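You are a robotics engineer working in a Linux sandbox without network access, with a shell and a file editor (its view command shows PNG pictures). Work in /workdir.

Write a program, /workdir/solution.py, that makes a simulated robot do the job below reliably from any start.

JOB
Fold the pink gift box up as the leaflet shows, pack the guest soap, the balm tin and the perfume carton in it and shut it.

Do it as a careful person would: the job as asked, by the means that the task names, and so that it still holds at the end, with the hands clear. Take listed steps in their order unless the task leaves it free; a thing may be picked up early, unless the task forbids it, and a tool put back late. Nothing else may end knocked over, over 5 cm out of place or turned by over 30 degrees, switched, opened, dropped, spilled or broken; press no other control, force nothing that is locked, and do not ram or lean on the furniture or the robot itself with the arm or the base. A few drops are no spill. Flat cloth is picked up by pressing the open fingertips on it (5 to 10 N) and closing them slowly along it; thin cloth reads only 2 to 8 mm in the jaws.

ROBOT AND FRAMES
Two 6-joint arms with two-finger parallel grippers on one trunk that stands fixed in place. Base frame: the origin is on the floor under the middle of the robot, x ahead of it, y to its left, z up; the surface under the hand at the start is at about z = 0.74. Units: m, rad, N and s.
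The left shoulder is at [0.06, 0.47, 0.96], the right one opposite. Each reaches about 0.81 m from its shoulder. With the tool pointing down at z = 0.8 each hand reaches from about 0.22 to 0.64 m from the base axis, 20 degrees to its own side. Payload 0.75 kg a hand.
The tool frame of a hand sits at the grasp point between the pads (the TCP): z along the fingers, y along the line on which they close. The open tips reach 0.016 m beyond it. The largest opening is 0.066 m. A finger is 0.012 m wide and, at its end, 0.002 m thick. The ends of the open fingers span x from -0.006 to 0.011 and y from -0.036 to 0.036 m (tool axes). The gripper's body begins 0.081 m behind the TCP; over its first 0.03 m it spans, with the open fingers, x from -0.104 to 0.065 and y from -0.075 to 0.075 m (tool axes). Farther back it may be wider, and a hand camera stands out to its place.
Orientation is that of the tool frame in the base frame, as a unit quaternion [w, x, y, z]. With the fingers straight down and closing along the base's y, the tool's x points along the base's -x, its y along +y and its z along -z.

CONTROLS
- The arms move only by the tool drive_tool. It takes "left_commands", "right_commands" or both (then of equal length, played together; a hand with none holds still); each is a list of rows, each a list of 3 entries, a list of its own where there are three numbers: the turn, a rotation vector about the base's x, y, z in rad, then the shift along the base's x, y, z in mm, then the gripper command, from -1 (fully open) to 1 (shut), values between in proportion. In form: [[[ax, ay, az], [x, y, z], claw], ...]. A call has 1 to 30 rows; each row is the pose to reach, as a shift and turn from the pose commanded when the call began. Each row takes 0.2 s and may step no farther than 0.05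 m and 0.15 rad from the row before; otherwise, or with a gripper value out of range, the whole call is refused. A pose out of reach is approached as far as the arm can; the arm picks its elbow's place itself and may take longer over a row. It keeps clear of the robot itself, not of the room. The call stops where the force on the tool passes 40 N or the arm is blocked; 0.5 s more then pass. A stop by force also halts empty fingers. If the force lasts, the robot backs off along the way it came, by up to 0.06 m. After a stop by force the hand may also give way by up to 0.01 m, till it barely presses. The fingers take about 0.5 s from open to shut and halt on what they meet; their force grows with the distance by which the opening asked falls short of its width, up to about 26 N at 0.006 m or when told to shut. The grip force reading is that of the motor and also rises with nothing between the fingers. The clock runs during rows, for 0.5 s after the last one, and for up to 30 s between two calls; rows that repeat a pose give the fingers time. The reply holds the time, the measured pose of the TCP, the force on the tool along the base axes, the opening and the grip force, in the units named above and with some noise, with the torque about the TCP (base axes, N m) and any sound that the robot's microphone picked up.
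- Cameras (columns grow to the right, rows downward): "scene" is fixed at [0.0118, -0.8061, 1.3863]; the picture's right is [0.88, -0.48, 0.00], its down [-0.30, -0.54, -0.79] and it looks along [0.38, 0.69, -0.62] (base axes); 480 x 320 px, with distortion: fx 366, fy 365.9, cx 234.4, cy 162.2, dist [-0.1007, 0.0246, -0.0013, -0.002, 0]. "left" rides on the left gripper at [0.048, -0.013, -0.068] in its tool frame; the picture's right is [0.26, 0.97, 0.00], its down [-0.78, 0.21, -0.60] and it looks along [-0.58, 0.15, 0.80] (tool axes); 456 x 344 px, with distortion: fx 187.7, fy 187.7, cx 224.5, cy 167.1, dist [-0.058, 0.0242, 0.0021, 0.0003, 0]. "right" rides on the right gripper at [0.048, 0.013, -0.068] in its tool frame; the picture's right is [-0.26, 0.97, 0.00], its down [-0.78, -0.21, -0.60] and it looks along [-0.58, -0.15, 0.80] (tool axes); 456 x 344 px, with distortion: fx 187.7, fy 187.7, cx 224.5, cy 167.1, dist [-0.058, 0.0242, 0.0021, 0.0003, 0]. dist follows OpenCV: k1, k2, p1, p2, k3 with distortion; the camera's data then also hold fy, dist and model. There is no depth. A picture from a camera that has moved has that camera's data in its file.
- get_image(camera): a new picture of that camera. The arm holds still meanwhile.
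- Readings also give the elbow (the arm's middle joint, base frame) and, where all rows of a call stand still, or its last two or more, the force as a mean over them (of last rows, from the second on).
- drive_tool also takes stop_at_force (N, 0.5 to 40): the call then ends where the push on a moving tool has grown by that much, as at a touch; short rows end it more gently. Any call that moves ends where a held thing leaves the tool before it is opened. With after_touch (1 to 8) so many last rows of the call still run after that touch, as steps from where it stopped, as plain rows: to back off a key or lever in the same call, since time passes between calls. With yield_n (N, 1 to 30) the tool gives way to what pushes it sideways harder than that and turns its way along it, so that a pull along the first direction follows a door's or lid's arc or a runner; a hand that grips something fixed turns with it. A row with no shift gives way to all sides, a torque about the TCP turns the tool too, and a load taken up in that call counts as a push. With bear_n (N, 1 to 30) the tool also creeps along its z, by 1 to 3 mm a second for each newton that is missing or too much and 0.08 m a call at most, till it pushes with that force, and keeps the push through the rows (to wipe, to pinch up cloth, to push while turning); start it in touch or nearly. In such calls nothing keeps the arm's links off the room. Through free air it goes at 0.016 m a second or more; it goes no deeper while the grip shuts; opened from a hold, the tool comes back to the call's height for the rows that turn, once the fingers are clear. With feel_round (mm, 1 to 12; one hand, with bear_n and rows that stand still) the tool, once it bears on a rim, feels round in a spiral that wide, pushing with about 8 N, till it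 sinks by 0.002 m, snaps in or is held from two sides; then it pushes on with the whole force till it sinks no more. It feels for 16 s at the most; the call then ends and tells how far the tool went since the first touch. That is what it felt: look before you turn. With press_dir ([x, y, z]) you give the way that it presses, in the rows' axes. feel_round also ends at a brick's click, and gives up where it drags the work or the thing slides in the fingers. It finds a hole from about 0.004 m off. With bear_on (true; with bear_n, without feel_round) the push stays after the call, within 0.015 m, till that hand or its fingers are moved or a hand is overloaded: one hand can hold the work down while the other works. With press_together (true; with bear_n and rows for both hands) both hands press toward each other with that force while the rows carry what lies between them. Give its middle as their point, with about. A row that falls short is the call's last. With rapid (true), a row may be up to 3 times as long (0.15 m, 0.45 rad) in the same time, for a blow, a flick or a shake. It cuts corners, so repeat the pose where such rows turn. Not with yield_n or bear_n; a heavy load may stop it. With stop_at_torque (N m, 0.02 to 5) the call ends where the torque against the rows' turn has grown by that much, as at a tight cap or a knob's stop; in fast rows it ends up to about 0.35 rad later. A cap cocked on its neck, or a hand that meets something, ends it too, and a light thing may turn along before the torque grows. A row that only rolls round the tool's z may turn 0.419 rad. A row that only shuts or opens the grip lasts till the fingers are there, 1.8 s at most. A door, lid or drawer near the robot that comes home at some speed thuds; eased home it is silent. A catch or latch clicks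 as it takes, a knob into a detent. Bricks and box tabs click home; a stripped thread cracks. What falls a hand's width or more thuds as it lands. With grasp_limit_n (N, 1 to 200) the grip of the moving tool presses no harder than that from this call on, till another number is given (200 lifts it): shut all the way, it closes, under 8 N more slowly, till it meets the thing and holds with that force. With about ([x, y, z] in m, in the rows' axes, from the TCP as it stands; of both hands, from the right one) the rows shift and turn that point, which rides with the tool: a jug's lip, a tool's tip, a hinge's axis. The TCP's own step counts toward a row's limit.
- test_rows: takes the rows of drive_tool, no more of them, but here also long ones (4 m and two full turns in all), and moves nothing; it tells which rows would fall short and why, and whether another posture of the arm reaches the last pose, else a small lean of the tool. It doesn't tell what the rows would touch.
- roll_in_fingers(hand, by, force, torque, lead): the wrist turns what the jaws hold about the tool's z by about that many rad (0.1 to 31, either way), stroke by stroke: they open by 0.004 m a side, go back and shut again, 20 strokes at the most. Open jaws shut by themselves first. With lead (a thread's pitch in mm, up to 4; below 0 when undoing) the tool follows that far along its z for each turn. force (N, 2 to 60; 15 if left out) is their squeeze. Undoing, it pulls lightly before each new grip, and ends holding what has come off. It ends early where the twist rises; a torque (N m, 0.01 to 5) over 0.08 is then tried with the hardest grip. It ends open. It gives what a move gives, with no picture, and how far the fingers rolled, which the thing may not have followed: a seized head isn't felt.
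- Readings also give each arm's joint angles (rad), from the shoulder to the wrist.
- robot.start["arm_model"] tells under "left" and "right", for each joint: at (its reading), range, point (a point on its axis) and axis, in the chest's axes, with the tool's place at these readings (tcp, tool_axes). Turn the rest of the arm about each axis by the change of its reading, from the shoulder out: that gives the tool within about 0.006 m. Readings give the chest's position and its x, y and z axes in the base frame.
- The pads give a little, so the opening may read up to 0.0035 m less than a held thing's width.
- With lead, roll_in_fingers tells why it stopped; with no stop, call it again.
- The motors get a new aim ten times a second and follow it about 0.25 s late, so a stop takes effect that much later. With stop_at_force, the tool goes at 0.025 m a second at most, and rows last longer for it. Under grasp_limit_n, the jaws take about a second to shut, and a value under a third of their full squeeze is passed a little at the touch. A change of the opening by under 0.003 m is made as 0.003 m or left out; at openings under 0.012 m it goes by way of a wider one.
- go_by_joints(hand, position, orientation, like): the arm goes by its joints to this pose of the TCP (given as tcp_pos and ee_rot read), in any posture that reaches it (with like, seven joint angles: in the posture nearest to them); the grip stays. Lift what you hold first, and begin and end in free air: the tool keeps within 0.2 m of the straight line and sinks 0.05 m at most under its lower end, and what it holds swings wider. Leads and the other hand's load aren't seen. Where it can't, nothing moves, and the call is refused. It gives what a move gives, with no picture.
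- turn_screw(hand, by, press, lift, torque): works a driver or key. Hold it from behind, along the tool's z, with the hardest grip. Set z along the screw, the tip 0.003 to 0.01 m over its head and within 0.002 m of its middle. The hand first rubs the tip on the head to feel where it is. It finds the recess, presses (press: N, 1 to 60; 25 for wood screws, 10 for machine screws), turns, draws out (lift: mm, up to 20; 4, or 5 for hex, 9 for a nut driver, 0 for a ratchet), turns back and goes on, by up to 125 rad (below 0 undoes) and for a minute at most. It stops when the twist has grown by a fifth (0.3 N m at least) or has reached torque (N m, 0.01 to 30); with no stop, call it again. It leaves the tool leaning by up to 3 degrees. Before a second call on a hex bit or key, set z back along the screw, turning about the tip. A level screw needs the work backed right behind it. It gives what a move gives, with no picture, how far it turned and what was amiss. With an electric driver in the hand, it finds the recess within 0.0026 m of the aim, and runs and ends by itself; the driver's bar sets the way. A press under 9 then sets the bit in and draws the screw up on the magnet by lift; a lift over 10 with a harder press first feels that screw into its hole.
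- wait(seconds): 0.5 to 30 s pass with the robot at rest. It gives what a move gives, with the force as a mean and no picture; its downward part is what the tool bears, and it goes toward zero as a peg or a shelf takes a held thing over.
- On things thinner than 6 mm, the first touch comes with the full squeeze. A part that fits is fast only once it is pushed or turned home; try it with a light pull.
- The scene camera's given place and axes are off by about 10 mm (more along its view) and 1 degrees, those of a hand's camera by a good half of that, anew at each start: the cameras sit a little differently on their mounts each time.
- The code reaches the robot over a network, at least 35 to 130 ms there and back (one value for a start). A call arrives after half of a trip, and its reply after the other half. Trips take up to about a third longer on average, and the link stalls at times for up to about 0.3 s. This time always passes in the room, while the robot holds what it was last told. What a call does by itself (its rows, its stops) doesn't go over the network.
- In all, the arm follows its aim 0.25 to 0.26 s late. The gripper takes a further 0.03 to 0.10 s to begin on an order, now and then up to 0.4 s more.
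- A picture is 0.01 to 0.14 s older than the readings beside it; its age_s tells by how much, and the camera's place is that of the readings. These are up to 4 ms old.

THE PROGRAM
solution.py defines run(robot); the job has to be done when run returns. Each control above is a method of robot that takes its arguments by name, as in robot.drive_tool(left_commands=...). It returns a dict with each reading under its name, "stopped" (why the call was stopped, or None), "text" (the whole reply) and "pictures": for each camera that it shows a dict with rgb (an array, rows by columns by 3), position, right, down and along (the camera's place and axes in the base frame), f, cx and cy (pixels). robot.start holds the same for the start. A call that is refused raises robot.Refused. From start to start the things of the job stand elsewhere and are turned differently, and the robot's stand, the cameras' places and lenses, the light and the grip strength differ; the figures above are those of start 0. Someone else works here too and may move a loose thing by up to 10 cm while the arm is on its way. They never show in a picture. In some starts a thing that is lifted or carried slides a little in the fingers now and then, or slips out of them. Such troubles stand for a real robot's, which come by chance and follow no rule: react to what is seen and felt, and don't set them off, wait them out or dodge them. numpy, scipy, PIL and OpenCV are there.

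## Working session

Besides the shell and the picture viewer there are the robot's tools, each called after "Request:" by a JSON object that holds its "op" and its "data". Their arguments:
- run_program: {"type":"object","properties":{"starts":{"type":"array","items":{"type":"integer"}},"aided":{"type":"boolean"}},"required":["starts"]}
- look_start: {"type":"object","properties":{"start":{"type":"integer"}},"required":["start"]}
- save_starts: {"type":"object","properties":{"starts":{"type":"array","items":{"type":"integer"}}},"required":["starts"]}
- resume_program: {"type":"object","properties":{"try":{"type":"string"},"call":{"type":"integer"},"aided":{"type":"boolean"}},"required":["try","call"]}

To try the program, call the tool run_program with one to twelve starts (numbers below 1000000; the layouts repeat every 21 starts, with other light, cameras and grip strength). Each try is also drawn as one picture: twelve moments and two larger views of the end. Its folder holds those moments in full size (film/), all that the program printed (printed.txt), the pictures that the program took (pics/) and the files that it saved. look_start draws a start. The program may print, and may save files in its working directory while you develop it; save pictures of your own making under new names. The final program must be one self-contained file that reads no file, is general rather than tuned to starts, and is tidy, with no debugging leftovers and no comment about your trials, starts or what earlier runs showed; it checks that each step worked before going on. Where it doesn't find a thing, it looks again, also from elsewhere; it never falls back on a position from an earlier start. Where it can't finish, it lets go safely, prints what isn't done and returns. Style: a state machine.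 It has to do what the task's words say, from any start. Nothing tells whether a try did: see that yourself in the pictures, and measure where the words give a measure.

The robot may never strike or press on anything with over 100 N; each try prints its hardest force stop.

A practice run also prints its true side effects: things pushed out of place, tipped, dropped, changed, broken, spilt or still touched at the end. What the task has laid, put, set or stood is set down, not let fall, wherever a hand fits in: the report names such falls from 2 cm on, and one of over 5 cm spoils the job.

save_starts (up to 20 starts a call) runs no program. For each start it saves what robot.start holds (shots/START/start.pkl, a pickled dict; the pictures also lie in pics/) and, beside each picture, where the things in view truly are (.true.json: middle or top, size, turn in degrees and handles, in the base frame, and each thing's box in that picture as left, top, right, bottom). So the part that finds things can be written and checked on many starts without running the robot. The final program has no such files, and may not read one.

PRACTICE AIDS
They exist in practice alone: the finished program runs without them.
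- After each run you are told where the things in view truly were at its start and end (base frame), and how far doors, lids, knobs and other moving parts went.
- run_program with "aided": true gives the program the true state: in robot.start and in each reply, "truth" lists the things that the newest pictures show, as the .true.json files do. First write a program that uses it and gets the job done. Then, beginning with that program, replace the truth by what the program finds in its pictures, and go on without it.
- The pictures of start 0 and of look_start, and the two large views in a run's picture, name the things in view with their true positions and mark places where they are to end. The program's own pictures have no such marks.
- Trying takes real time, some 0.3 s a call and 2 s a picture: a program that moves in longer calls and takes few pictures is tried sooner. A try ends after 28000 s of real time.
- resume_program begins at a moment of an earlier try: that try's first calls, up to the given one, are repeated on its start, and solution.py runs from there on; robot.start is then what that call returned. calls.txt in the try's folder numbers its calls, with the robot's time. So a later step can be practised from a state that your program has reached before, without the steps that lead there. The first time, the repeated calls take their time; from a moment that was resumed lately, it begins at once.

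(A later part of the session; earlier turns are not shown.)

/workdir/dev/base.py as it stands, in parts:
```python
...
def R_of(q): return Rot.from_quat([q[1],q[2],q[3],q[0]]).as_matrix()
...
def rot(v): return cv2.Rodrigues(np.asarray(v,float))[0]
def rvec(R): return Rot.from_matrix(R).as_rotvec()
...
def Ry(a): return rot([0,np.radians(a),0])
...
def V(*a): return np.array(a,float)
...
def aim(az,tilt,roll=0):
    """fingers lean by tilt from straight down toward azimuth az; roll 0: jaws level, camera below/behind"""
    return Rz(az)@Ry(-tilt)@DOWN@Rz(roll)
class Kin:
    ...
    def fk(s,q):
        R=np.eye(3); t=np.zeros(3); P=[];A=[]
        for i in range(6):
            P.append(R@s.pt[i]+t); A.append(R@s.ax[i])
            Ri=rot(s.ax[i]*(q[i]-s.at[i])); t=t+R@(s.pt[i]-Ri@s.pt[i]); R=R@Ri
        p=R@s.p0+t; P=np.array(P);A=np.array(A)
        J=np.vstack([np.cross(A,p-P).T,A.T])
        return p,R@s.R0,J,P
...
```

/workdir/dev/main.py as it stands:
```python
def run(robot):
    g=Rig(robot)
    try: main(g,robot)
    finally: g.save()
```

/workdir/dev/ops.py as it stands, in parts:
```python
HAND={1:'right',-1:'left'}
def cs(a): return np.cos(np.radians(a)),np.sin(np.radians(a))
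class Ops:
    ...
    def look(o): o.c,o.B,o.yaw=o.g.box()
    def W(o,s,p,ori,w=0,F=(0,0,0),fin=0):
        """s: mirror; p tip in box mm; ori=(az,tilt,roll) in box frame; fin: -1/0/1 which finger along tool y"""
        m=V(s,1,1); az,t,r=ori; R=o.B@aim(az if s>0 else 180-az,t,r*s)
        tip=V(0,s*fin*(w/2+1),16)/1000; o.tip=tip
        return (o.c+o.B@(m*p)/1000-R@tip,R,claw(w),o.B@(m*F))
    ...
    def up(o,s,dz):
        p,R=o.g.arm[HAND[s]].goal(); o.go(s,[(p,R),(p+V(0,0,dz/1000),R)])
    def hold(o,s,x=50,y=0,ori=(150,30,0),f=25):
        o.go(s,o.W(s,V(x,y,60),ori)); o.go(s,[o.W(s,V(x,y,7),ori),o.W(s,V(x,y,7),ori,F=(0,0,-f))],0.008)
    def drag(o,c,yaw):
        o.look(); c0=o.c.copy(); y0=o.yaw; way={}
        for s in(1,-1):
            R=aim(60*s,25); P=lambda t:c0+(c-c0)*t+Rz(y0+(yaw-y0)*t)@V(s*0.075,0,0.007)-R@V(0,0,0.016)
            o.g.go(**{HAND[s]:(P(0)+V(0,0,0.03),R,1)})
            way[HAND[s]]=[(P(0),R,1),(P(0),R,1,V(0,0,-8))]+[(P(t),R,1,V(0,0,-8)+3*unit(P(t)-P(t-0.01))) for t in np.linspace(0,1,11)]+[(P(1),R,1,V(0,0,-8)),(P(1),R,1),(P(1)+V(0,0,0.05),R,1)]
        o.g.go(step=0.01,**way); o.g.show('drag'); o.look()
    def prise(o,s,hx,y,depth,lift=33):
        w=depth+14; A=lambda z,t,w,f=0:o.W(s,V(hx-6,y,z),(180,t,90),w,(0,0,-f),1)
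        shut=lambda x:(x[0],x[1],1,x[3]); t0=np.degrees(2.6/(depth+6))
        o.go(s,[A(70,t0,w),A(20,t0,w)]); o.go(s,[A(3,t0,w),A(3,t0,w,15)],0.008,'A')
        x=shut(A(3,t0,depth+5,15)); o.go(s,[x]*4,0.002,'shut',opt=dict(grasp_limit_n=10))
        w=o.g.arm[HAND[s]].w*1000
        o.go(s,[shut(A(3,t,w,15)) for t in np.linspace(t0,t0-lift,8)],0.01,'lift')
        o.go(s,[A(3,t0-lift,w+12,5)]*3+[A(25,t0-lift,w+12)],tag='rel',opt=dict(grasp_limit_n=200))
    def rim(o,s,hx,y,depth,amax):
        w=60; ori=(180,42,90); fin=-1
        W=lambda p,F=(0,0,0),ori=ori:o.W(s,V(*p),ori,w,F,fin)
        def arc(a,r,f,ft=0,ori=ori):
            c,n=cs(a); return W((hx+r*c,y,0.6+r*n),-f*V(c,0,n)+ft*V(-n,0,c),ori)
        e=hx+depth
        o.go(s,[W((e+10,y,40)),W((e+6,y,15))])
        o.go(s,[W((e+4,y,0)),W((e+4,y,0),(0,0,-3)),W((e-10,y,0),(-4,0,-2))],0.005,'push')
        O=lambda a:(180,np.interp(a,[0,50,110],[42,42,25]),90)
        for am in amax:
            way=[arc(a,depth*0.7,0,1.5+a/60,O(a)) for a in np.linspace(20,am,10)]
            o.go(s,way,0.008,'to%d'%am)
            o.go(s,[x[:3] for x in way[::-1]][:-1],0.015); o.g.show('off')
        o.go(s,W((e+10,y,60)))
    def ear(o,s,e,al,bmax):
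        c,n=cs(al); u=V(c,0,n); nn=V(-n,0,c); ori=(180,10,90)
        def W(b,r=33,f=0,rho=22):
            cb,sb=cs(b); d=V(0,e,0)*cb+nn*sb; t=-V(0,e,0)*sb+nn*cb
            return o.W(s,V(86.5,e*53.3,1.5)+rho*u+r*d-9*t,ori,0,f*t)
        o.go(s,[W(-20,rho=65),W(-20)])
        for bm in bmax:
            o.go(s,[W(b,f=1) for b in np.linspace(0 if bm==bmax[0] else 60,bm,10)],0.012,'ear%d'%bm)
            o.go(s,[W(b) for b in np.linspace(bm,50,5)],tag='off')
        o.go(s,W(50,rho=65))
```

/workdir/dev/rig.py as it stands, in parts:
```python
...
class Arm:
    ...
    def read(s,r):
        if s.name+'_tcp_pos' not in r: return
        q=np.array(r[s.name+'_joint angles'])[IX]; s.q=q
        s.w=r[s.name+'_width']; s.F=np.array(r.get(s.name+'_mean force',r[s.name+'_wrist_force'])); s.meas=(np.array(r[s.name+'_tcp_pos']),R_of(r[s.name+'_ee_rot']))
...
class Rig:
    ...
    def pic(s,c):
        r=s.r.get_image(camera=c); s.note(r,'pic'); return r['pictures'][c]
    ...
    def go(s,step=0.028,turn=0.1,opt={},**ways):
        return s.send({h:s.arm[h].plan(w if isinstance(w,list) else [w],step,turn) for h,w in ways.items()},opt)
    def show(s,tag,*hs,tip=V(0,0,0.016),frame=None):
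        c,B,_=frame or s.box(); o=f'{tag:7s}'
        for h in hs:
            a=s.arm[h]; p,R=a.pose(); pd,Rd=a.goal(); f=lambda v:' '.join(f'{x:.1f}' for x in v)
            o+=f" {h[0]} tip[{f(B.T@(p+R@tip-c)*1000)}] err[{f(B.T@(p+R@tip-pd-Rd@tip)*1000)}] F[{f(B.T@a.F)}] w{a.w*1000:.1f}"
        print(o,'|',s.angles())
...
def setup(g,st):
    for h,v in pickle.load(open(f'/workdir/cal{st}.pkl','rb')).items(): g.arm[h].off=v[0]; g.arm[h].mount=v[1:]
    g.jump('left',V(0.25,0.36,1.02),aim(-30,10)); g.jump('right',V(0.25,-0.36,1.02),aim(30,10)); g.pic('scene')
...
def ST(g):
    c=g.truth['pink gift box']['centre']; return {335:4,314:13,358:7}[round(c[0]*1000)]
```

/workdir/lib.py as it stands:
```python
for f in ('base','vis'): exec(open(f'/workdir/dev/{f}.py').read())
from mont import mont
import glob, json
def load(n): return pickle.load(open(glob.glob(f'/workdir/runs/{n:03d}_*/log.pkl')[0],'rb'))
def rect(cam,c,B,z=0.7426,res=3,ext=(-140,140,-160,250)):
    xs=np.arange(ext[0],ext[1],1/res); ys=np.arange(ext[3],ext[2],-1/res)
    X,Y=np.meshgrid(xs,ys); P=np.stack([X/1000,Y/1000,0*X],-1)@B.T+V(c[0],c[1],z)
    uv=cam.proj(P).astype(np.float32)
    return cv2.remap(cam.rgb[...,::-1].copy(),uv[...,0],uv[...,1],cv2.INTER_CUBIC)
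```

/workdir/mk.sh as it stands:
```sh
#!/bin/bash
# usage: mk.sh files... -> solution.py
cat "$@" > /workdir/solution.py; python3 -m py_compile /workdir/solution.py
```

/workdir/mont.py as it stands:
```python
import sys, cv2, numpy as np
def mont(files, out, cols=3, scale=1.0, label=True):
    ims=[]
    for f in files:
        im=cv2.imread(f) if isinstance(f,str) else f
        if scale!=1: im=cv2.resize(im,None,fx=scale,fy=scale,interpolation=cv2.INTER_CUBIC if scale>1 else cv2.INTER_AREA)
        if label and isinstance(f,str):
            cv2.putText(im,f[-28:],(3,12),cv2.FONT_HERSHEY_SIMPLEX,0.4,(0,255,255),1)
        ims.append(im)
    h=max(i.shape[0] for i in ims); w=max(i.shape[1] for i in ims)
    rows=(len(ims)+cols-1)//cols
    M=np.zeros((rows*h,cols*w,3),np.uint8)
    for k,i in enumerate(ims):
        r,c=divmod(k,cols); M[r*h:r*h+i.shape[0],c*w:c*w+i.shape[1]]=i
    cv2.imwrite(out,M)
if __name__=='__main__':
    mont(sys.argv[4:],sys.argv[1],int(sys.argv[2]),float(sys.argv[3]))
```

Request:
{"op": "run_program", "data": {"starts": [13,7], "aided": true}}

```text
start 13: the program ran to its end; ended at 114 s after 54 calls; force stops 0; side effects: gb box is still touched; picture: runs/018_start13/film.png
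truly, at the start (base frame, m): pink gift box middle [0.314, -0.008, 0.741], turned -85.0 degrees; guest soap middle [0.447, 0.28, 0.749], turned -50.0 degrees; pink gift box inside top [0.316, -0.008, 0.743], turned -85.0 degrees; balm tin middle [0.615, 0.125, 0.749], turned 126.0 degrees; perfume carton middle [0.336, -0.278, 0.75], turned -123.0 degrees; pink gift box right side middle [0.323, -0.114, 0.741], turned to 0.0 degrees (shut 90.0, open 0.0); pink gift box right back ear middle [0.399, -0.108, 0.741], turned to 0.0 degrees (shut 90.0, open 0.0); pink gift box right front ear middle [0.245, -0.121, 0.741], turned to -0.0 degrees (shut 90.0, open 0.0); pink gift box left side middle [0.305, 0.099, 0.741], turned to 0.0 degrees (shut 90.0, open 0.0); pink gift box right lid wing middle [0.473, -0.091, 0.741], turned to 0.0 degrees (shut 90.0, open 0.0); pink gift box back wall middle [0.391, -0.001, 0.741], turned to -0.0 degrees (shut 90.0, open 0.0); pink gift box left back ear middle [0.381, 0.105, 0.741], turned to 0.0 degrees (shut 90.0, open 0.0); pink gift box front wall middle [0.237, -0.014, 0.741], turned to -0.0 degrees (shut 90.0, open 0.0); pink gift box wall top middle [0.213, -0.016, 0.741], turned to -0.0 degrees (shut 90.0, open 0.0); pink gift box left front ear middle [0.226, 0.092, 0.741], turned to -0.0 degrees (shut 90.0, open 0.0); pink gift box inner wall middle [0.19, -0.018, 0.741], turned to -0.0 degrees (shut 90.0, open 0.0)
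truly, at the end (base frame, m): pink gift box middle [0.33, -0.021, 0.741], turned -86.0 degrees; guest soap middle [0.447, 0.28, 0.749], turned -50.0 degrees; pink gift box inside top [0.331, -0.021, 0.743], turned -86.0 degrees; balm tin middle [0.615, 0.125, 0.749], turned 126.0 degrees; perfume carton middle [0.336, -0.278, 0.75], turned -123.0 degrees; pink gift box right side middle [0.336, -0.128, 0.741], turned to 0.0 degrees (shut 90.0, open 0.0); pink gift box left side middle [0.323, 0.086, 0.742], turned to 0.0 degrees (shut 90.0, open 0.0); pink gift box right back ear middle [0.413, -0.123, 0.742], turned to 0.0 degrees (shut 90.0, open 0.0); pink gift box right front ear middle [0.258, -0.133, 0.742], turned to 0.0 degrees (shut 90.0, open 0.0); pink gift box front wall middle [0.252, -0.026, 0.742], turned to 0.0 degrees (shut 90.0, open 0.0); pink gift box left front ear middle [0.244, 0.08, 0.742], turned to 0.0 degrees (shut 90.0, open 0.0); pink gift box left back ear middle [0.399, 0.09, 0.742], turned to 0.0 degrees (shut 90.0, open 0.0); pink gift box back wall middle [0.407, -0.016, 0.741], turned to 0.0 degrees (shut 90.0, open 0.0); pink gift box wall top middle [0.229, -0.028, 0.742], turned to -0.0 degrees (shut 90.0, open 0.0); pink gift box inner wall middle [0.205, -0.029, 0.741], turned to -0.0 degrees (shut 90.0, open 0.0); pink gift box right lid wing middle [0.487, -0.108, 0.742], turned to 0.0 degrees (shut 90.0, open 0.0)
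truly, parts that move: pink gift box right side turns from 90 (shut) to 0 (open) degrees: 0 at the start, 0 to 0 on the way, 0 at the end; pink gift box right back ear turns from 90 (shut) to 0 (open) degrees: 0 at the start, 0 to 0 on the way, 0 at the end; pink gift box right front ear turns from 90 (shut) to 0 (open) degrees: -0 at the start, -0 to -0 on the way, 0 at the end; pink gift box left side turns from 90 (shut) to 0 (open) degrees: 0 at the start, 0 to 0 on the way, 0 at the end; pink gift box right lid wing turns from 90 (shut) to 0 (open) degrees: 0 at the start, 0 to 0 on the way, 0 at the end; pink gift box back wall turns from 90 (shut) to 0 (open) degrees: -0 at the start, -0 to -0 on the way, 0 at the end; pink gift box left back ear turns from 90 (shut) to 0 (open) degrees: 0 at the start, 0 to 0 on the way, 0 at the end; pink gift box front wall turns from 90 (shut) to 0 (open) degrees: -0 at the start, -0 to -0 on the way, 0 at the end
drag    | (330,-22,1) -86 t0 
0 5 [114.6  -6.7   0.2] [111.8  -7.1  11.9] 0 0 0
0 9 [105.4 -15.2   0.8] [102.8 -13.   14.4] 0 0 0
0 15 [ 88.3 -24.4   5.8] [ 86.3 -25.6  15.7] 0 0 0
12 5 [114.3  -6.2   1.8] [113.1  -5.4  13.2] 0 0 0
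12 9 [104.7 -13.3   1. ] [102.7 -12.5  13.6] 0 0 0
12 15 [ 90.3 -23.7   7.6] [ 89.2 -23.2  16.8] 0 0 0
25 5 [118.6  -7.8  -0.3] [113.1  -6.9  13.8] 0 0 0
25 9 [107.4 -13.2   5.9] [105.1 -11.8  15.8] 0 0 0
25 15 [ 93.1 -22.8   8.1] [ 94.1 -23.4  15.2] 0 0 0

start 7: the program ran to its end; ended at 112 s after 54 calls; force stops 0; side effects: gb box is still touched; picture: runs/018_start7/film.png
truly, at the start (base frame, m): pink gift box middle [0.358, -0.003, 0.741], turned -103.0 degrees; guest soap middle [0.497, 0.285, 0.749], turned 79.0 degrees; pink gift box inside top [0.36, -0.003, 0.743], turned -103.0 degrees; balm tin middle [0.397, 0.256, 0.749], turned 164.0 degrees; perfume carton middle [0.477, -0.241, 0.75], turned -8.0 degrees; pink gift box right side middle [0.335, -0.108, 0.741], turned to 0.0 degrees (shut 90.0, open 0.0); pink gift box right back ear middle [0.41, -0.124, 0.741], turned to 0.0 degrees (shut 90.0, open 0.0); pink gift box right front ear middle [0.258, -0.09, 0.741], turned to -0.0 degrees (shut 90.0, open 0.0); pink gift box back wall middle [0.434, -0.02, 0.741], turned to -0.0 degrees (shut 90.0, open 0.0); pink gift box front wall middle [0.283, 0.014, 0.741], turned to -0.0 degrees (shut 90.0, open 0.0); pink gift box wall top middle [0.26, 0.019, 0.741], turned to -0.0 degrees (shut 90.0, open 0.0); pink gift box right lid wing middle [0.485, -0.13, 0.741], turned to 0.0 degrees (shut 90.0, open 0.0); pink gift box inner wall middle [0.237, 0.024, 0.741], turned to 0.0 degrees (shut 90.0, open 0.0); pink gift box lid middle [0.504, -0.035, 0.741], turned to -0.0 degrees (shut 90.0, open 0.0); pink gift box left side middle [0.382, 0.102, 0.741], turned to 0.0 degrees (shut 90.0, open 0.0); pink gift box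 left back ear middle [0.456, 0.085, 0.741], turned to 0.0 degrees (shut 90.0, open 0.0)
truly, at the end (base frame, m): pink gift box middle [0.338, -0.016, 0.741], turned -95.0 degrees; guest soap middle [0.497, 0.285, 0.749], turned 79.0 degrees; pink gift box inside top [0.34, -0.016, 0.743], turned -95.0 degrees; balm tin middle [0.397, 0.256, 0.749], turned 164.0 degrees; perfume carton middle [0.477, -0.241, 0.75], turned -8.0 degrees; pink gift box right side middle [0.328, -0.123, 0.741], turned to -0.0 degrees (shut 90.0, open 0.0); pink gift box left side middle [0.348, 0.091, 0.742], turned to 0.0 degrees (shut 90.0, open 0.0); pink gift box right back ear middle [0.404, -0.129, 0.742], turned to 0.0 degrees (shut 90.0, open 0.0); pink gift box right front ear middle [0.25, -0.115, 0.742], turned to 0.0 degrees (shut 90.0, open 0.0); pink gift box left front ear middle [0.269, 0.098, 0.742], turned to 0.0 degrees (shut 90.0, open 0.0); pink gift box front wall middle [0.261, -0.009, 0.742], turned to 0.0 degrees (shut 90.0, open 0.0); pink gift box left back ear middle [0.424, 0.083, 0.742], turned to 0.0 degrees (shut 90.0, open 0.0); pink gift box back wall middle [0.415, -0.023, 0.742], turned to 0.0 degrees (shut 90.0, open 0.0); pink gift box wall top middle [0.237, -0.007, 0.742], turned to -0.0 degrees (shut 90.0, open 0.0); pink gift box inner wall middle [0.214, -0.004, 0.742], turned to -0.0 degrees (shut 90.0, open 0.0); pink gift box right lid wing middle [0.48, -0.126, 0.742], turned to 0.0 degrees (shut 90.0, open 0.0)
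truly, parts that move: pink gift box right side turns from 90 (shut) to 0 (open) degrees: 0 at the start, 0 to 10.4 on the way, -0 at the end; pink gift box right back ear turns from 90 (shut) to 0 (open) degrees: 0 at the start, 0 to 0 on the way, 0 at the end; pink gift box right front ear turns from 90 (shut) to 0 (open) degrees: -0 at the start, -0 to -0 on the way, 0 at the end; pink gift box back wall turns from 90 (shut) to 0 (open) degrees: -0 at the start, -0 to -0 on the way, 0 at the end; pink gift box front wall turns from 90 (shut) to 0 (open) degrees: -0 at the start, -0 to -0 on the way, 0 at the end; pink gift box wall top turns from 90 (shut) to 0 (open) degrees: -0 at the start, -0 to -0 on the way, -0 at the end; pink gift box right lid wing turns from 90 (shut) to 0 (open) degrees: 0 at the start, 0 to 0 on the way, 0 at the end; pink gift box inner wall turns from 90 (shut) to 0 (open) degrees: 0 at the start, 0 to 0 on the way, -0 at the end
drag    | (338,-19,2) -95 t0 
0 5 [125.3  -0.4   3.3] [113.9  -7.6  12.2] 0 0 0
0 9 [126.3   2.8   3. ] [126.1   2.    7.9] 7 7 0
0 15 [ 93.7 -21.   10.2] [ 94.3 -21.4  16.4] 0 0 0
12 5 [127.4   0.    0.5] [127.8  -0.1   7.5] 10 10 0
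12 9 [126.4  -0.3   0.8] [126.2  -0.7   7. ] 9 9 0
12 15 [126.3   1.3   1.6] [125.5   0.6   6.4] 7 8 0
25 5 [127.3  -0.4   0.8] [127.1  -0.5   7.1] 9 9 0
25 9 [126.6  -0.    1.7] [125.8  -1.9   7.3] 5 6 0
25 15 [126.9   0.3   1.7] [126.5  -0.8   6.8] 8 8 0
```

```bash
cd /workdir
python3 - <<'E'
s=open('/workdir/dev/ops.py').read()
s=s.replace("""az,t,r=ori; R=o.B@aim(az if s>0 else 180-az,t,r*s)
        tip=V(0,s*fin*(w/2+1),16)/1000""","""az,t,r,lat=(*ori,0)[:4]; R=o.B@aim(az if s>0 else 180-az,t,r*s)@Ry(lat)
        tip=V(-6*np.sign(lat),s*fin*(w/2+1),16)/1000""")
i=s.index("    def prise("); j=s.index("    def rim(")
s=s[:i]+'''    def prise(o,s,h,az,depth,lat=0,roll=90,stages=((6,22),(14,26)),S=8,N=20):
        d=V(*cs(az),0); f=np.sign(roll)
        for k,(inset,lift) in enumerate(stages):
            w=min(depth+inset+8,66); A=lambda z,t,w,n=0:o.W(s,V(*h,z)+inset*d,(az,t,roll,lat),w,(0,0,-n),f)
            shut=lambda x:(x[0],x[1],1,x[3]); t0=np.degrees(2.8/(depth+inset))
            o.go(s,[A(70,t0,w),A(20,t0,w)][k>0:]); o.go(s,[A(3,t0,w),A(3,t0,w,N)],0.008)
            x=shut(A(3,t0,depth+inset-1,N)); o.go(s,[x]*4,0.002,'shut',opt=dict(grasp_limit_n=S))
            w1=o.g.arm[HAND[s]].w*1000
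            o.go(s,[shut(A(3,t,w1,N)) for t in np.linspace(t0,t0-lift,8)],0.01,'lift')
            o.go(s,[shut(A(3,t0-3,w1,N)),shut(A(3,t0-3,w1,3))]); o.go(s,[A(3,t0-3,w)]*2+[A(25,t0,w)],opt=dict(grasp_limit_n=200)); o.g.show('rel'); o.look()
'''+s[j:]
open('/workdir/dev/ops.py','w').write(s)
E
cat > dev/e8.py <<'E'
def main(g,robot):
    setup(g,ST(g)); o=Ops(g); o.drag(V(0.345,0,0.74),-85)
    away=lambda s:(o.up(s,50),o.go(s,o.W(s,V(210,0,90),(150,30,0))))
    for s in (1,-1):
        away(-s)
        o.prise(s,(86.5,0),180,41.3); o.go(s,o.W(s,V(140,0,70),(180,42,90),60))
        o.hold(-s); o.rim(s,86.5,0,41.3,(120,135) if s>0 else (145,))
        al=g.truth[HAND[s]+' side']['now']
        if al<50: return
        o.ear(s,-1,al,(130,160) if s>0 else (165,)); o.ear(s,1,al,(175,))
    g.pic('right'); g.pic('left')
E
./mk.sh dev/base.py dev/rig.py dev/ops.py dev/e8.py dev/main.py
```

```text
(no output)
```

Request:
{"op": "run_program", "data": {"starts": [7], "aided": true}}

```text
start 7: the program ran to its end; ended at 137 s after 62 calls; force stops 1, the hardest at 48 N; side effects: gb box is still touched; picture: runs/019_start7/film.png
truly, at the start (base frame, m): pink gift box middle [0.358, -0.003, 0.741], turned -103.0 degrees; guest soap middle [0.497, 0.285, 0.749], turned 79.0 degrees; pink gift box inside top [0.36, -0.003, 0.743], turned -103.0 degrees; balm tin middle [0.397, 0.256, 0.749], turned 164.0 degrees; perfume carton middle [0.477, -0.241, 0.75], turned -8.0 degrees; pink gift box right side middle [0.335, -0.108, 0.741], turned to 0.0 degrees (shut 90.0, open 0.0); pink gift box right back ear middle [0.41, -0.124, 0.741], turned to 0.0 degrees (shut 90.0, open 0.0); pink gift box right front ear middle [0.258, -0.09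, 0.741], turned to -0.0 degrees (shut 90.0, open 0.0); pink gift box back wall middle [0.434, -0.02, 0.741], turned to -0.0 degrees (shut 90.0, open 0.0); pink gift box front wall middle [0.283, 0.014, 0.741], turned to -0.0 degrees (shut 90.0, open 0.0); pink gift box wall top middle [0.26, 0.019, 0.741], turned to -0.0 degrees (shut 90.0, open 0.0); pink gift box right lid wing middle [0.485, -0.13, 0.741], turned to 0.0 degrees (shut 90.0, open 0.0); pink gift box inner wall middle [0.237, 0.024, 0.741], turned to 0.0 degrees (shut 90.0, open 0.0); pink gift box lid middle [0.504, -0.035, 0.741], turned to -0.0 degrees (shut 90.0, open 0.0); pink gift box left side middle [0.382, 0.102, 0.741], turned to 0.0 degrees (shut 90.0, open 0.0); pink gift box left back ear middle [0.456, 0.085, 0.741], turned to 0.0 degrees (shut 90.0, open 0.0)
truly, at the end (base frame, m): pink gift box middle [0.383, 0.06, 0.741], turned -77.0 degrees; guest soap middle [0.497, 0.285, 0.749], turned 79.0 degrees; pink gift box inside top [0.384, 0.06, 0.743], turned -77.0 degrees; balm tin middle [0.397, 0.256, 0.749], turned 164.0 degrees; perfume carton middle [0.477, -0.241, 0.75], turned -8.0 degrees; pink gift box right side middle [0.404, -0.031, 0.761], turned to 69.4 degrees (shut 90.0, open 0.0); pink gift box right front ear middle [0.329, -0.054, 0.759], turned to -11.2 degrees (shut 90.0, open 0.0); pink gift box right back ear middle [0.479, -0.014, 0.76], turned to -0.6 degrees (shut 90.0, open 0.0); pink gift box front wall middle [0.308, 0.042, 0.742], turned to 0.3 degrees (shut 90.0, open 0.0); pink gift box back wall middle [0.458, 0.078, 0.741], turned to 0.0 degrees (shut 90.0, open 0.0); pink gift box left side middle [0.358, 0.164, 0.741], turned to 0.0 degrees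 (shut 90.0, open 0.0); pink gift box wall top middle [0.284, 0.037, 0.742], turned to -0.5 degrees (shut 90.0, open 0.0); pink gift box left back ear middle [0.433, 0.182, 0.742], turned to 1.2 degrees (shut 90.0, open 0.0); pink gift box inner wall middle [0.261, 0.031, 0.742], turned to 0.7 degrees (shut 90.0, open 0.0); pink gift box left front ear middle [0.281, 0.146, 0.742], turned to 0.9 degrees (shut 90.0, open 0.0); pink gift box right lid wing middle [0.553, 0.001, 0.742], turned to 0.0 degrees (shut 90.0, open 0.0)
truly, parts that move: pink gift box right side turns from 90 (shut) to 0 (open) degrees: 0 at the start, 0 to 137.3 on the way, 69.4 at the end; pink gift box right back ear turns from 90 (shut) to 0 (open) degrees: 0 at the start, -4.1 to 0 on the way, -0.6 at the end; pink gift box right front ear turns from 90 (shut) to 0 (open) degrees: -0 at the start, -26.4 to 19.6 on the way, -11.2 at the end; pink gift box back wall turns from 90 (shut) to 0 (open) degrees: -0 at the start, -0.3 to 1.8 on the way, 0 at the end; pink gift box front wall turns from 90 (shut) to 0 (open) degrees: -0 at the start, -6.4 to 1.1 on the way, 0.3 at the end; pink gift box wall top turns from 90 (shut) to 0 (open) degrees: -0 at the start, -0.5 to 2.6 on the way, -0.5 at the end; pink gift box right lid wing turns from 90 (shut) to 0 (open) degrees: 0 at the start, 0 to 0 on the way, 0 at the end; pink gift box inner wall turns from 90 (shut) to 0 (open) degrees: 0 at the start, 0 to 2.1 on the way, 0.7 at the end
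 tip[81.6 -1.1 3.3] err[1.1 -1.1 0.3] F[9.7 -5.7 25.4] w44.5 | (356,1,1) -95 t0 
lift    r tip[82.4 -1.7 2.6] err[1.9 -1.7 -0.4] F[12.5 -6.3 25.1] w43.5 | (356,1,1) -95 t0 RS=24
rel     | (360,11,2) -96 t0 RS=6
shut    r tip[73.3 -1.4 3.0] err[0.8 -1.4 0.0] F[8.2 -4.3 23.9] w53.5 | (360,10,1) -96 t0 RS=6
lift    r tip[72.7 -1.8 2.3] err[0.2 -1.8 -0.7] F[11.2 -5.8 24.4] w50.3 | (360,10,1) -96 t0 RS=40
rel     | (365,22,2) -97 t0 RS=13
push    r tip[116.4 2.1 1.4] err[-1.4 2.1 1.4] F[9.4 -1.7 7.7] w60.5 | (364,23,1) -97 t0 RS=16
to120   r tip[72.9 0.6 24.4] err[0.9 0.6 -1.2] F[11.2 -4.2 2.3] w61.0 | (364,23,1) -97 t0 RS=124
off     | (364,23,1) -97 t0 RS=62
to135   r tip[65.9 -1.9 22.1] err[-0.2 -1.9 1.1] F[12.7 -6.2 9.5] w61.0 | (364,23,1) -97 t0 RBE=-4 RFE=-4 RS=137
off     | (364,23,1) -97 t0 RS=70
ear130  r tip[65.5 -57.7 28.7] err[0.5 -18.7 -4.2] F[15.9 -12.9 4.3] w0.0 | (381,31,3) -92 t2 BW=2 FW=-6 IW=2 LBE=2 RFE=20 RS=111 WT=3
off     r tip[75.4 -75.2 27.7] err[-0.4 6.2 -1.2] F[-12.0 6.8 -6.9] w0.0 | (370,27,1) -96 t0 IW=1 LBE=1 RFE=5 RS=104
ear160  r tip[68.2 -54.1 26.5] err[-7.4 -28.7 -2.5] F[-3.5 -6.9 -0.2] w0.0 | (383,33,2) -90 t1 FW=-2 LBE=1 RFE=6 RS=119
off     r tip[74.8 -76.4 28.5] err[-1.1 5.0 -0.3] F[-11.2 7.0 -5.5] w0.0 | (369,27,1) -97 t0 LBE=1 RFE=4 RS=104
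  !! stopped in row 3 (left hand): the force on the tool passed its limit at 48 N (the readings []
ear175  r tip[81.9 24.6 27.2] err[-1.2 3.4 0.9] F[-9.1 5.7 -4.5] w0.0 | (383,62,2) -77 t0 LBE=1 LLW=1 RFE=-11 RS=70
off     r tip[76.6 84.2 29.5] err[0.7 2.8 0.6] F[8.5 -5.9 1.7] w0.0 | (383,63,2) -77 t0 LBE=1 LLW=1 RFE=-11 RS=70
shut    l tip[-93.3 2.3 -2.7] err[-12.8 2.3 -5.7] F[-9.8 -7.5 16.3] w38.5 | (384,59,1) -77 t0 LBE=1 LLW=1 RFE=-11 RS=70
lift    l tip[-86.7 -3.3 -10.2] err[-6.2 -3.3 -13.2] F[-8.7 -8.1 2.6] w0.0 | (383,56,2) -76 t0 LBE=1 LLW=1 RFE=-11 RS=70
rel     | (384,56,2) -76 t0 LBE=1 LLW=1 RFE=-11 RS=70
shut    l tip[-77.0 0.3 -3.0] err[-4.5 0.3 -6.0] F[-6.0 -2.9 9.2] w48.0 | (383,58,1) -76 t0 LBE=1 LLW=1 RFE=-11 RS=70
lift    l tip[-76.4 -1.0 -8.5] err[-3.9 -1.0 -11.5] F[-5.4 -1.7 3.1] w20.3 | (383,59,2) -77 t0 LBE=1 LLW=1 RFE=-11 RS=69
rel     | (383,60,2) -77 t0 LBE=1 LLW=1 RFE=-11 RS=69
push    l tip[-109.3 -0.8 7.4] err[8.5 -0.8 7.4] F[-3.5 -4.1 3.7] w60.5 | (383,60,1) -77 t0 LBE=1 LLW=1 RFE=-11 RS=69
to145   l tip[-57.6 0.8 22.4] err[5.2 0.8 5.2] F[-6.6 -3.8 3.4] w60.5 | (383,60,1) -77 t0 LBE=1 LLW=1 RFE=-11 RS=69
off     | (383,60,1) -77 t0 LBE=1 LLW=1 RFE=-11 RS=69
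```

```bash
cd /workdir
cat > fing.py <<'E'
from lib import *
from scipy.optimize import least_squares
from scipy.ndimage import map_coordinates, gaussian_filter
from scipy.sparse import lil_matrix
D=[]
for st in range(21):
    L0=pickle.load(open(f'shots/{st}/start.pkl','rb'))
    for h in('left','right'):
        cam=Cam(L0['pictures'][h]); Rt=R_of(L0[h+'_ee_rot']); cam.br=gaussian_filter(cam.rgb.astype(float).mean(2),0.6)
        D.append(dict(st=st,h=h,cam=cam,R=Rt.T@cam.R,p=Rt.T@(cam.p-L0[h+'_tcp_pos'])*1000,w=L0[h+'_width']*1000,x=np.zeros(6)))
def model(m,w):
    X=[];T=[];N=[]
    for s in(1,-1):
        a=V(m[0],s*(w/2+m[7]),m[2]); b=V(m[1],s*(w/2+m[7]),m[2]); c=V(m[1],s*(w/2+m[3]),m[2])
        for t in np.arange(2,40,3.): d=V(-m[4],0,-1); X.append(a+t*d);T.append(d);N.append(V(-1,0,0))
        for t in np.linspace(.2,.8,6): X.append(a+(b-a)*t);T.append(V(1,0,0));N.append(V(0,0,1))
        for t in np.arange(2,30,2.5): d=V(m[5],s*m[6],-1); X.append(c+t*d);T.append(d);N.append(V(1,s,0))
    return np.array(X),np.array(T),np.array(N)
def pj(d,x,X): return d['cam'].pix((X-d['p']-x[3:])@(rot(np.radians(x[:3]))@d['R']))
def meas(d,m,rng):
    X,T,N=model(m,d['w']); u=pj(d,d['x'],X); t=pj(d,d['x'],X+.1*T)-u; n=np.c_[t[:,1],-t[:,0]]; n/=np.linalg.norm(n,axis=1)[:,None]; n*=np.sign((n*(pj(d,d['x'],X+.1*N)-u)).sum(1))[:,None]
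    s=np.arange(-rng-2,rng+2.01,0.5); Q=u[:,None]+s[None,:,None]*n[:,None]; pr=map_coordinates(d['cam'].br,[Q[...,1],Q[...,0]],order=1,mode='nearest')
    gr=pr[:,2:]-pr[:,:-2]; sc=gr[:,2:-2]/(pr[:,:-6]+10); k=np.argmax(sc,1)+2; ar=np.arange(len(k))
    for _ in range(3): k=np.clip(k+np.argmax(np.c_[gr[ar,k-1],gr[ar,k],gr[ar,k+1]],1)-1,1,gr.shape[1]-2)
    g0,g1,g2=gr[ar,k-1],gr[ar,k],gr[ar,k+1]; off=s[k+1]+0.5*np.clip(0.5*(g0-g2)/(g0-2*g1+g2-1e-9),-1,1)
    d['o']=(g1>8,u+off[:,None]*n,n)
def res(d,x,m):
    ok,q,n=d['o']; return np.r_[((pj(d,x,model(m,d['w'])[0])-q)*n).sum(1)*ok,x[:3]/0.5*.3,x[3:]/3.5*.3]
m=V(-6,6,16,2,.18,.33,.33,0)
for rngs in ((22,14,8,4,3),(4,2),(2,)):
    for d in D:
        for rng in rngs: meas(d,m,rng); d['x']=least_squares(lambda x:res(d,x,m)*np.r_[np.ones(62),np.ones(3)*rng*3,np.ones(3)],d['x'],loss='soft_l1',f_scale=rng/5).x
    n=68; S=lil_matrix((n*len(D),8+6*len(D))); S[:,:8]=1
    for i in range(len(D)): S[n*i:n*i+n,8+6*i:14+6*i]=1
    def rob(e): e[:62]=np.sign(e[:62])*np.sqrt(2*.3**2*(np.sqrt(1+(e[:62]/.3)**2)-1)); return e
    r=least_squares(lambda v:np.concatenate([rob(res(d,v[8+6*i:14+6*i],v[:8])) for i,d in enumerate(D)]),np.r_[m,np.ravel([d['x'] for d in D])],jac_sparsity=S,x_scale='jac',max_nfev=25)
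    m=r.x[:8]
    for i,d in enumerate(D): d['x']=r.x[8+6*i:14+6*i]
    print(m,np.median(np.abs(r.fun)))
for h in('left','right'):
    A=np.array([d['x'] for d in D if d['h']==h]); print(h,A.mean(0),A.std(0))
for d in D:
    if d['st'] in(4,7,13): print(d['st'],d['h'],d['x'][:3],d['p']+d['x'][3:],pickle.load(open(f"cal{d['st']}.pkl",'rb'))[d['h']][2]*1000)
print(np.median([res(d,d['x'],m)[:62] for d in D if d['h']=='left'],0).round(1))
E
time python3 fing.py
```

```text
[ 11.2879  18.9741  -5.755  -10.117    0.1776   0.2698   0.2804  -8.9039] 0.13910249091530102
[ 16.4554  22.8521 -14.3918 -12.246    0.1708   0.2638   0.2486 -12.4492] 0.12516815466729597
[ 16.8216  23.2023 -15.0961 -12.6659   0.1676   0.2634   0.2394 -12.7261] 0.12389211154880723
left [ 1.3579  0.0601  0.4205  0.2936  6.976  -0.172 ] [0.7313 0.7533 0.3619 2.6831 1.6877 3.4611]
right [-1.8602 -0.0811 -0.5804 -0.3493 -7.07    0.1842] [0.494  0.4392 0.2915 2.0806 1.3202 3.4298]
4 left [ 1.4072 -0.6506  0.4747] [ 46.0341  -6.8102 -70.3481] [ 44.7723 -14.4847 -72.3879]
4 right [-1.275  -0.5343  0.1369] [ 46.6296   4.584  -65.0489] [ 46.7588  10.2883 -64.3839]
7 left [1.954  0.663  0.1711] [ 49.0713  -5.6093 -63.7109] [ 51.2501 -10.4951 -64.9157]
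7 right [-1.6403 -0.7374 -0.2837] [ 45.1691   4.2775 -65.7344] [ 43.5093  10.1911 -65.8005]
13 left [ 0.2944 -0.0958  0.0298] [ 49.7427  -2.1994 -71.338 ] [ 52.1425  -3.5995 -72.9198]
13 right [-1.5209  0.0291 -0.6979] [ 46.7043   5.422  -65.3518] [ 46.622   12.1074 -68.0206]
[ 0.1  0.1  0.1 -0.   0.  -0.1 -0.   0.  -0.   0.   0.  -0.1 -0.1 -0.1 -0.  -0.  -0.  -0.  -0.   0.1 -0.   0.  -0.   0.  -0.   0.   0.  -0.  -0.  -0.1 -0.1 -0.1 -0.2 -0.  -0.  -0.1  0.   0.   0.
  0.   0.1  0.1  0.1  0.1  0.   0.  -0.1 -0.  -0.  -0.1 -0.1  0.   0.   0.1 -0.   0.  -0.  -0.1 -0.   0.   0.1  0.1]
real	0m15.030s
user	0m14.814s
sys	0m0.226s
```

```bash
cd /workdir && sed -i 's/w\/2+m\[7\]/w\/2/g' fing.py && python3 fing.py
```

```text
[-2.2883  8.5545 17.3977 -2.6359  0.1699  0.2426  0.2552  0.    ] 0.14420921773991646
[-2.4978  7.9265 18.0669 -0.4708  0.1693  0.2623  0.2535  0.    ] 0.11672744646336972
[-2.4947  7.8474 18.1042 -0.0235  0.1698  0.2616  0.2533  0.    ] 0.11736207560717363
left [ 1.2451  0.042   0.3474  0.4401  3.3952 -0.0015] [0.7024 0.6835 0.3459 4.3601 2.8124 5.6975]
right [-1.7264 -0.0563 -0.4901 -0.4571 -2.9533  0.0044] [0.4699 0.412  0.278  3.3594 2.2161 5.7111]
4 left [ 1.237  -0.637   0.3019] [ 44.9705 -11.5425 -71.9731] [ 44.7723 -14.4847 -72.3879]
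4 right [-1.217  -0.5382  0.1809] [ 45.9875   7.5991 -63.1761] [ 46.7588  10.2883 -64.3839]
7 left [1.8642 0.541  0.1412] [ 50.0619  -9.2725 -60.654 ] [ 51.2501 -10.4951 -64.9157]
7 right [-1.527  -0.6366 -0.2694] [ 43.4519   7.149  -64.3258] [ 43.5093  10.1911 -65.8005]
13 left [ 0.2033 -0.0958  0.0323] [ 51.1229  -3.7139 -73.5585] [ 52.1425  -3.5995 -72.9198]
13 right [-1.3836  0.0088 -0.5914] [ 46.1129   9.1444 -63.6628] [ 46.622   12.1074 -68.0206]
[ 0.1  0.1  0.1  0.  -0.   0.  -0.  -0.   0.  -0.1 -0.1 -0.1 -0.2 -0.1 -0.   0.   0.1  0.   0.   0.3 -0.  -0.1  0.  -0.  -0.1 -0.1 -0.  -0.1 -0.1  0.  -0.  -0.1 -0.1 -0.2 -0.1 -0.1 -0.   0.  -0.
  0.1  0.1  0.1  0.1  0.3  0.1  0.  -0.   0.  -0.  -0.1  0.4 -0.1  0.  -0.1  0.  -0.1  0.1 -0.   0.1  0.   0.1  0.1]
```

```bash
cd /workdir && python3 - <<'E'
s=open('fing.py').read()
i=s.index('def model'); j=s.index('def pj')
s=s[:i]+'''def model(M,w,h):
    X=[];T=[];N=[]
    for k,m in zip((1,-1),M.reshape(2,5)):
        s=k*(1 if h=='right' else -1)
        a=V(m[0],s*w/2,m[2]); b=V(m[1],s*w/2,m[2]); c=V(m[1],s*(w/2+2),m[2])
        for t in np.arange(2,40,3.): d=V(-m[3],0,-1); X.append(a+t*d);T.append(d);N.append(V(-1,0,0))
        for t in np.linspace(.2,.8,6): X.append(a+V(10,0,0)*t);T.append(V(1,0,0));N.append(V(0,0,1))
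        for t in np.arange(2,30,2.5)+2: d=V(.27,s*m[4],-1); X.append(c+t*d);T.append(d);N.append(V(1,s,0))
    return np.array(X),np.array(T),np.array(N)
'''+s[j:]
s=s.replace("model(m,d['w'])","model(m,d['w'],d['h'])").replace("m=V(-6,6,16,2,.18,.33,.33,0)","m=np.tile(V(-2.5,7,17,.17,.25),2)").replace("8+6*","10+6*").replace("14+6*","16+6*").replace(":8]",":10]")
s+='''
views=pickle.load(open('views.pkl','rb')); ix=[0,1,3,4,5,6]
for st in (4,13,7):
    L0=pickle.load(open(f'shots/{st}/start.pkl','rb')); cal={}
    for d in D:
        if d['st']!=st: continue
        h=d['h']; K=Kin(L0['arm_model'][h],V(0,0,0.96)); vs=[v for v in views if v['st']==st and v['h']==h]
        def f(x):
            out=[]
            for v in vs:
                p,R,_,_=K.fk(np.array(v['go']['r'][h+'_joint angles'])[ix]+x[:6]); Rm=R@rot(np.radians(x[6:9]))@d['R']; pm=p+R@(d['p']+x[9:])/1000
                Rc=v['B']@v['R']; pc=v['B']@v['p']+v['c']; out.append(np.r_[np.degrees(rvec(Rc@Rm.T))*2,(pc+Rc[:,2]*.15-pm-Rm[:,2]*.15)*1000])
            return np.r_[np.ravel(out),res(d,x[6:],m)*3]
        r=least_squares(f,np.r_[np.zeros(6),d['x']],loss='soft_l1',x_scale='jac'); x=r.x
        print(st,h,np.degrees(x[:6]).round(2),x[6:].round(1),np.median(np.abs(r.fun[:-68].reshape(-1,6)),0).round(2))
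        cal[h]=(x[:6],rot(np.radians(x[6:9]))@d['R'],(d['p']+x[9:])/1000)
    pickle.dump(cal,open(f'cal{st}.pkl','wb'))
'''
open('fing.py','w').write(s)
E
python3 fing.py
```

```text
[-0.7865  8.6924 14.4453  0.1055  0.2485 -3.2278  6.6811 19.1194  0.2007  0.2007] 0.10878781638854557
[-0.4003  8.9866 13.8756  0.1045  0.249  -3.4027  6.5597 19.3658  0.2018  0.1977] 0.10885519825190197
[-2.3705  7.4361 17.2465  0.1019  0.2491 -2.4844  7.2936 17.748   0.2026  0.1988] 0.09705590416503271
left [-0.0053 -0.0356 -0.1597  0.4621  0.7933 -0.0315] [0.8034 0.7616 0.4268 4.357  2.5037 5.6915]
right [-0.5009 -0.1301 -0.0384 -0.476  -0.4595  0.033 ] [0.5554 0.4488 0.3639 3.37   1.9213 5.7076]
4 left [ 0.1476 -0.784   0.0074] [ 45.0172 -13.7555 -71.9213] [ 44.7723 -14.4847 -72.3879]
4 right [ 0.1479 -0.6455  0.7885] [ 46.02    10.3876 -63.2982] [ 46.7588  10.2883 -64.3839]
7 left [ 0.6479  0.5924 -0.4444] [ 49.917  -11.8033 -60.5994] [ 51.2501 -10.4951 -64.9157]
7 right [-0.007  -0.7922  0.3895] [ 43.5042  10.2058 -64.4303] [ 43.5093  10.1911 -65.8005]
13 left [-1.188  -0.2305 -0.6759] [ 51.3766  -6.9273 -73.858 ] [ 52.1425  -3.5995 -72.9198]
13 right [-0.0791 -0.1858 -0.0632] [ 46.2068  11.7524 -63.5675] [ 46.622   12.1074 -68.0206]
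[ 0.   0.  -0.   0.   0.  -0.  -0.  -0.  -0.   0.   0.  -0.  -0.   0.  -0.  -0.1 -0.   0.   0.   0.  -0.1  0.   0.   0.  -0.   0.   0.   0.  -0.   0.  -0.   0.   0.   0.   0.  -0.1  0.  -0.   0.
  0.  -0.  -0.   0.   0.  -0.  -0.   0.  -0.  -0.  -0.   0.   0.  -0.  -0.  -0.  -0.  -0.   0.   0.   0.  -0.   0. ]
4 left [ 0.29  0.04  0.03 -0.84 -0.41 -0.5 ] [-0.3 -0.3 -0.2 -3.1 -2.3 -4. ] [0.31 0.29 0.11 0.74 0.37 0.55]
4 right [-1.37 -0.64  0.83  4.12 -0.89  1.14] [ 0.1 -0.5  0.8 -2.1 -2.6  4.9] [0.36 0.2  0.24 0.63 0.57 0.69]
13 left [ 1.09  0.84 -1.13 -4.04  1.1  -0.86] [-0.5 -0.5 -0.2  4.1  6.9 -6.1] [0.31 0.48 0.3  0.45 0.39 0.81]
13 right [-0.35  0.86 -0.79 -2.28  2.39  1.1 ] [-0.   0.1 -0.  -1.9 -1.2  4.7] [0.82 0.44 0.22 1.18 0.87 0.66]
7 left [-0.69  0.56 -0.93 -0.26  1.72  1.  ] [ 0.7  0.1 -0.4  2.5  0.7  7.7] [0.46 0.73 0.32 0.81 0.91 0.72]
7 right [-0.96 -0.02 -0.33  1.92  1.38  3.24] [-0.4 -0.4  0.1 -4.9 -3.9  3.5] [0.31 0.54 0.31 0.79 0.5  0.69]
```

```bash
cd /workdir
python3 - <<'E'
s=open('/workdir/dev/ops.py').read()
s=s.replace("V(-6*np.sign(lat),s*fin*(w/2+1),16)","V(2.5-5*np.sign(lat),s*fin*(w/2+1),16.5)")
s=s.replace("o.go(s,[shut(A(3,t0-3,w1,N)),shut(A(3,t0-3,w1,3))]); o.go(s,[A(3,t0-3,w)]*2+[A(25,t0,w)],","o.go(s,[shut(A(3,t0-5,w1,N))]); w=min(66,w1+7); o.go(s,[A(3,t0-5,w,N)]*3+[A(3,t0-5,w),A(25,t0,w)],")
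j=s.index("    def ear(")
s=s[:j]+'''    def ear(o,s,e,al,bmax):
        def W(b,w,al=80,rho=22,r=41):
            c,n=cs(al); u=V(c,0,n); nn=V(-n,0,c)
            cb,sb=cs(b); d=V(0,e,0)*cb+nn*sb
            return o.W(s,V(86.5,e*53.3,1.5)+rho*u+r*d,(180,min(90-al,12),e*(90-b)),w)
        o.go(s,[W(0,30,al,65),W(0,30,al)]); o.go(s,[W(0,0,al)]*3+[W(0,0)],tag='pinch',opt=dict(grasp_limit_n=20))
        for bm in bmax:
            o.go(s,[W(b,0) for b in np.linspace(0,bm,10)],0.012,'ear%d'%bm)
            br=0.57*(bm-15)
            o.go(s,[W(b,0) for b in np.linspace(bm,br,5)])
        o.go(s,[W(br,24)]*3+[W(br,24,rho=65)],opt=dict(grasp_limit_n=200)); o.g.show('off'); o.look()
'''
open('/workdir/dev/ops.py','w').write(s)
E
cat > dev/e8.py <<'E'
def main(g,robot):
    setup(g,ST(g)); o=Ops(g); o.drag(V(0.345,0,0.74),-82)
    away=lambda s:(o.up(s,50),o.go(s,o.W(s,V(210,0,90),(150,30,0))))
    for s in (1,-1):
        away(-s); o.look()
        o.prise(s,(86.5,0),180,41.3); o.go(s,o.W(s,V(140,0,70),(180,42,90),60))
        o.hold(-s); o.rim(s,86.5,0,41.3,(138,) if s>0 else (148,))
        al=g.truth[HAND[s]+' side']['now']
        if al<50: return
        o.ear(s,-1,al,(130,) if s>0 else (150,)); o.ear(s,1,al,(160,))
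    g.pic('right'); g.pic('left')
E
./mk.sh dev/base.py dev/rig.py dev/ops.py dev/e8.py dev/main.py
```

```text
(no output)
```

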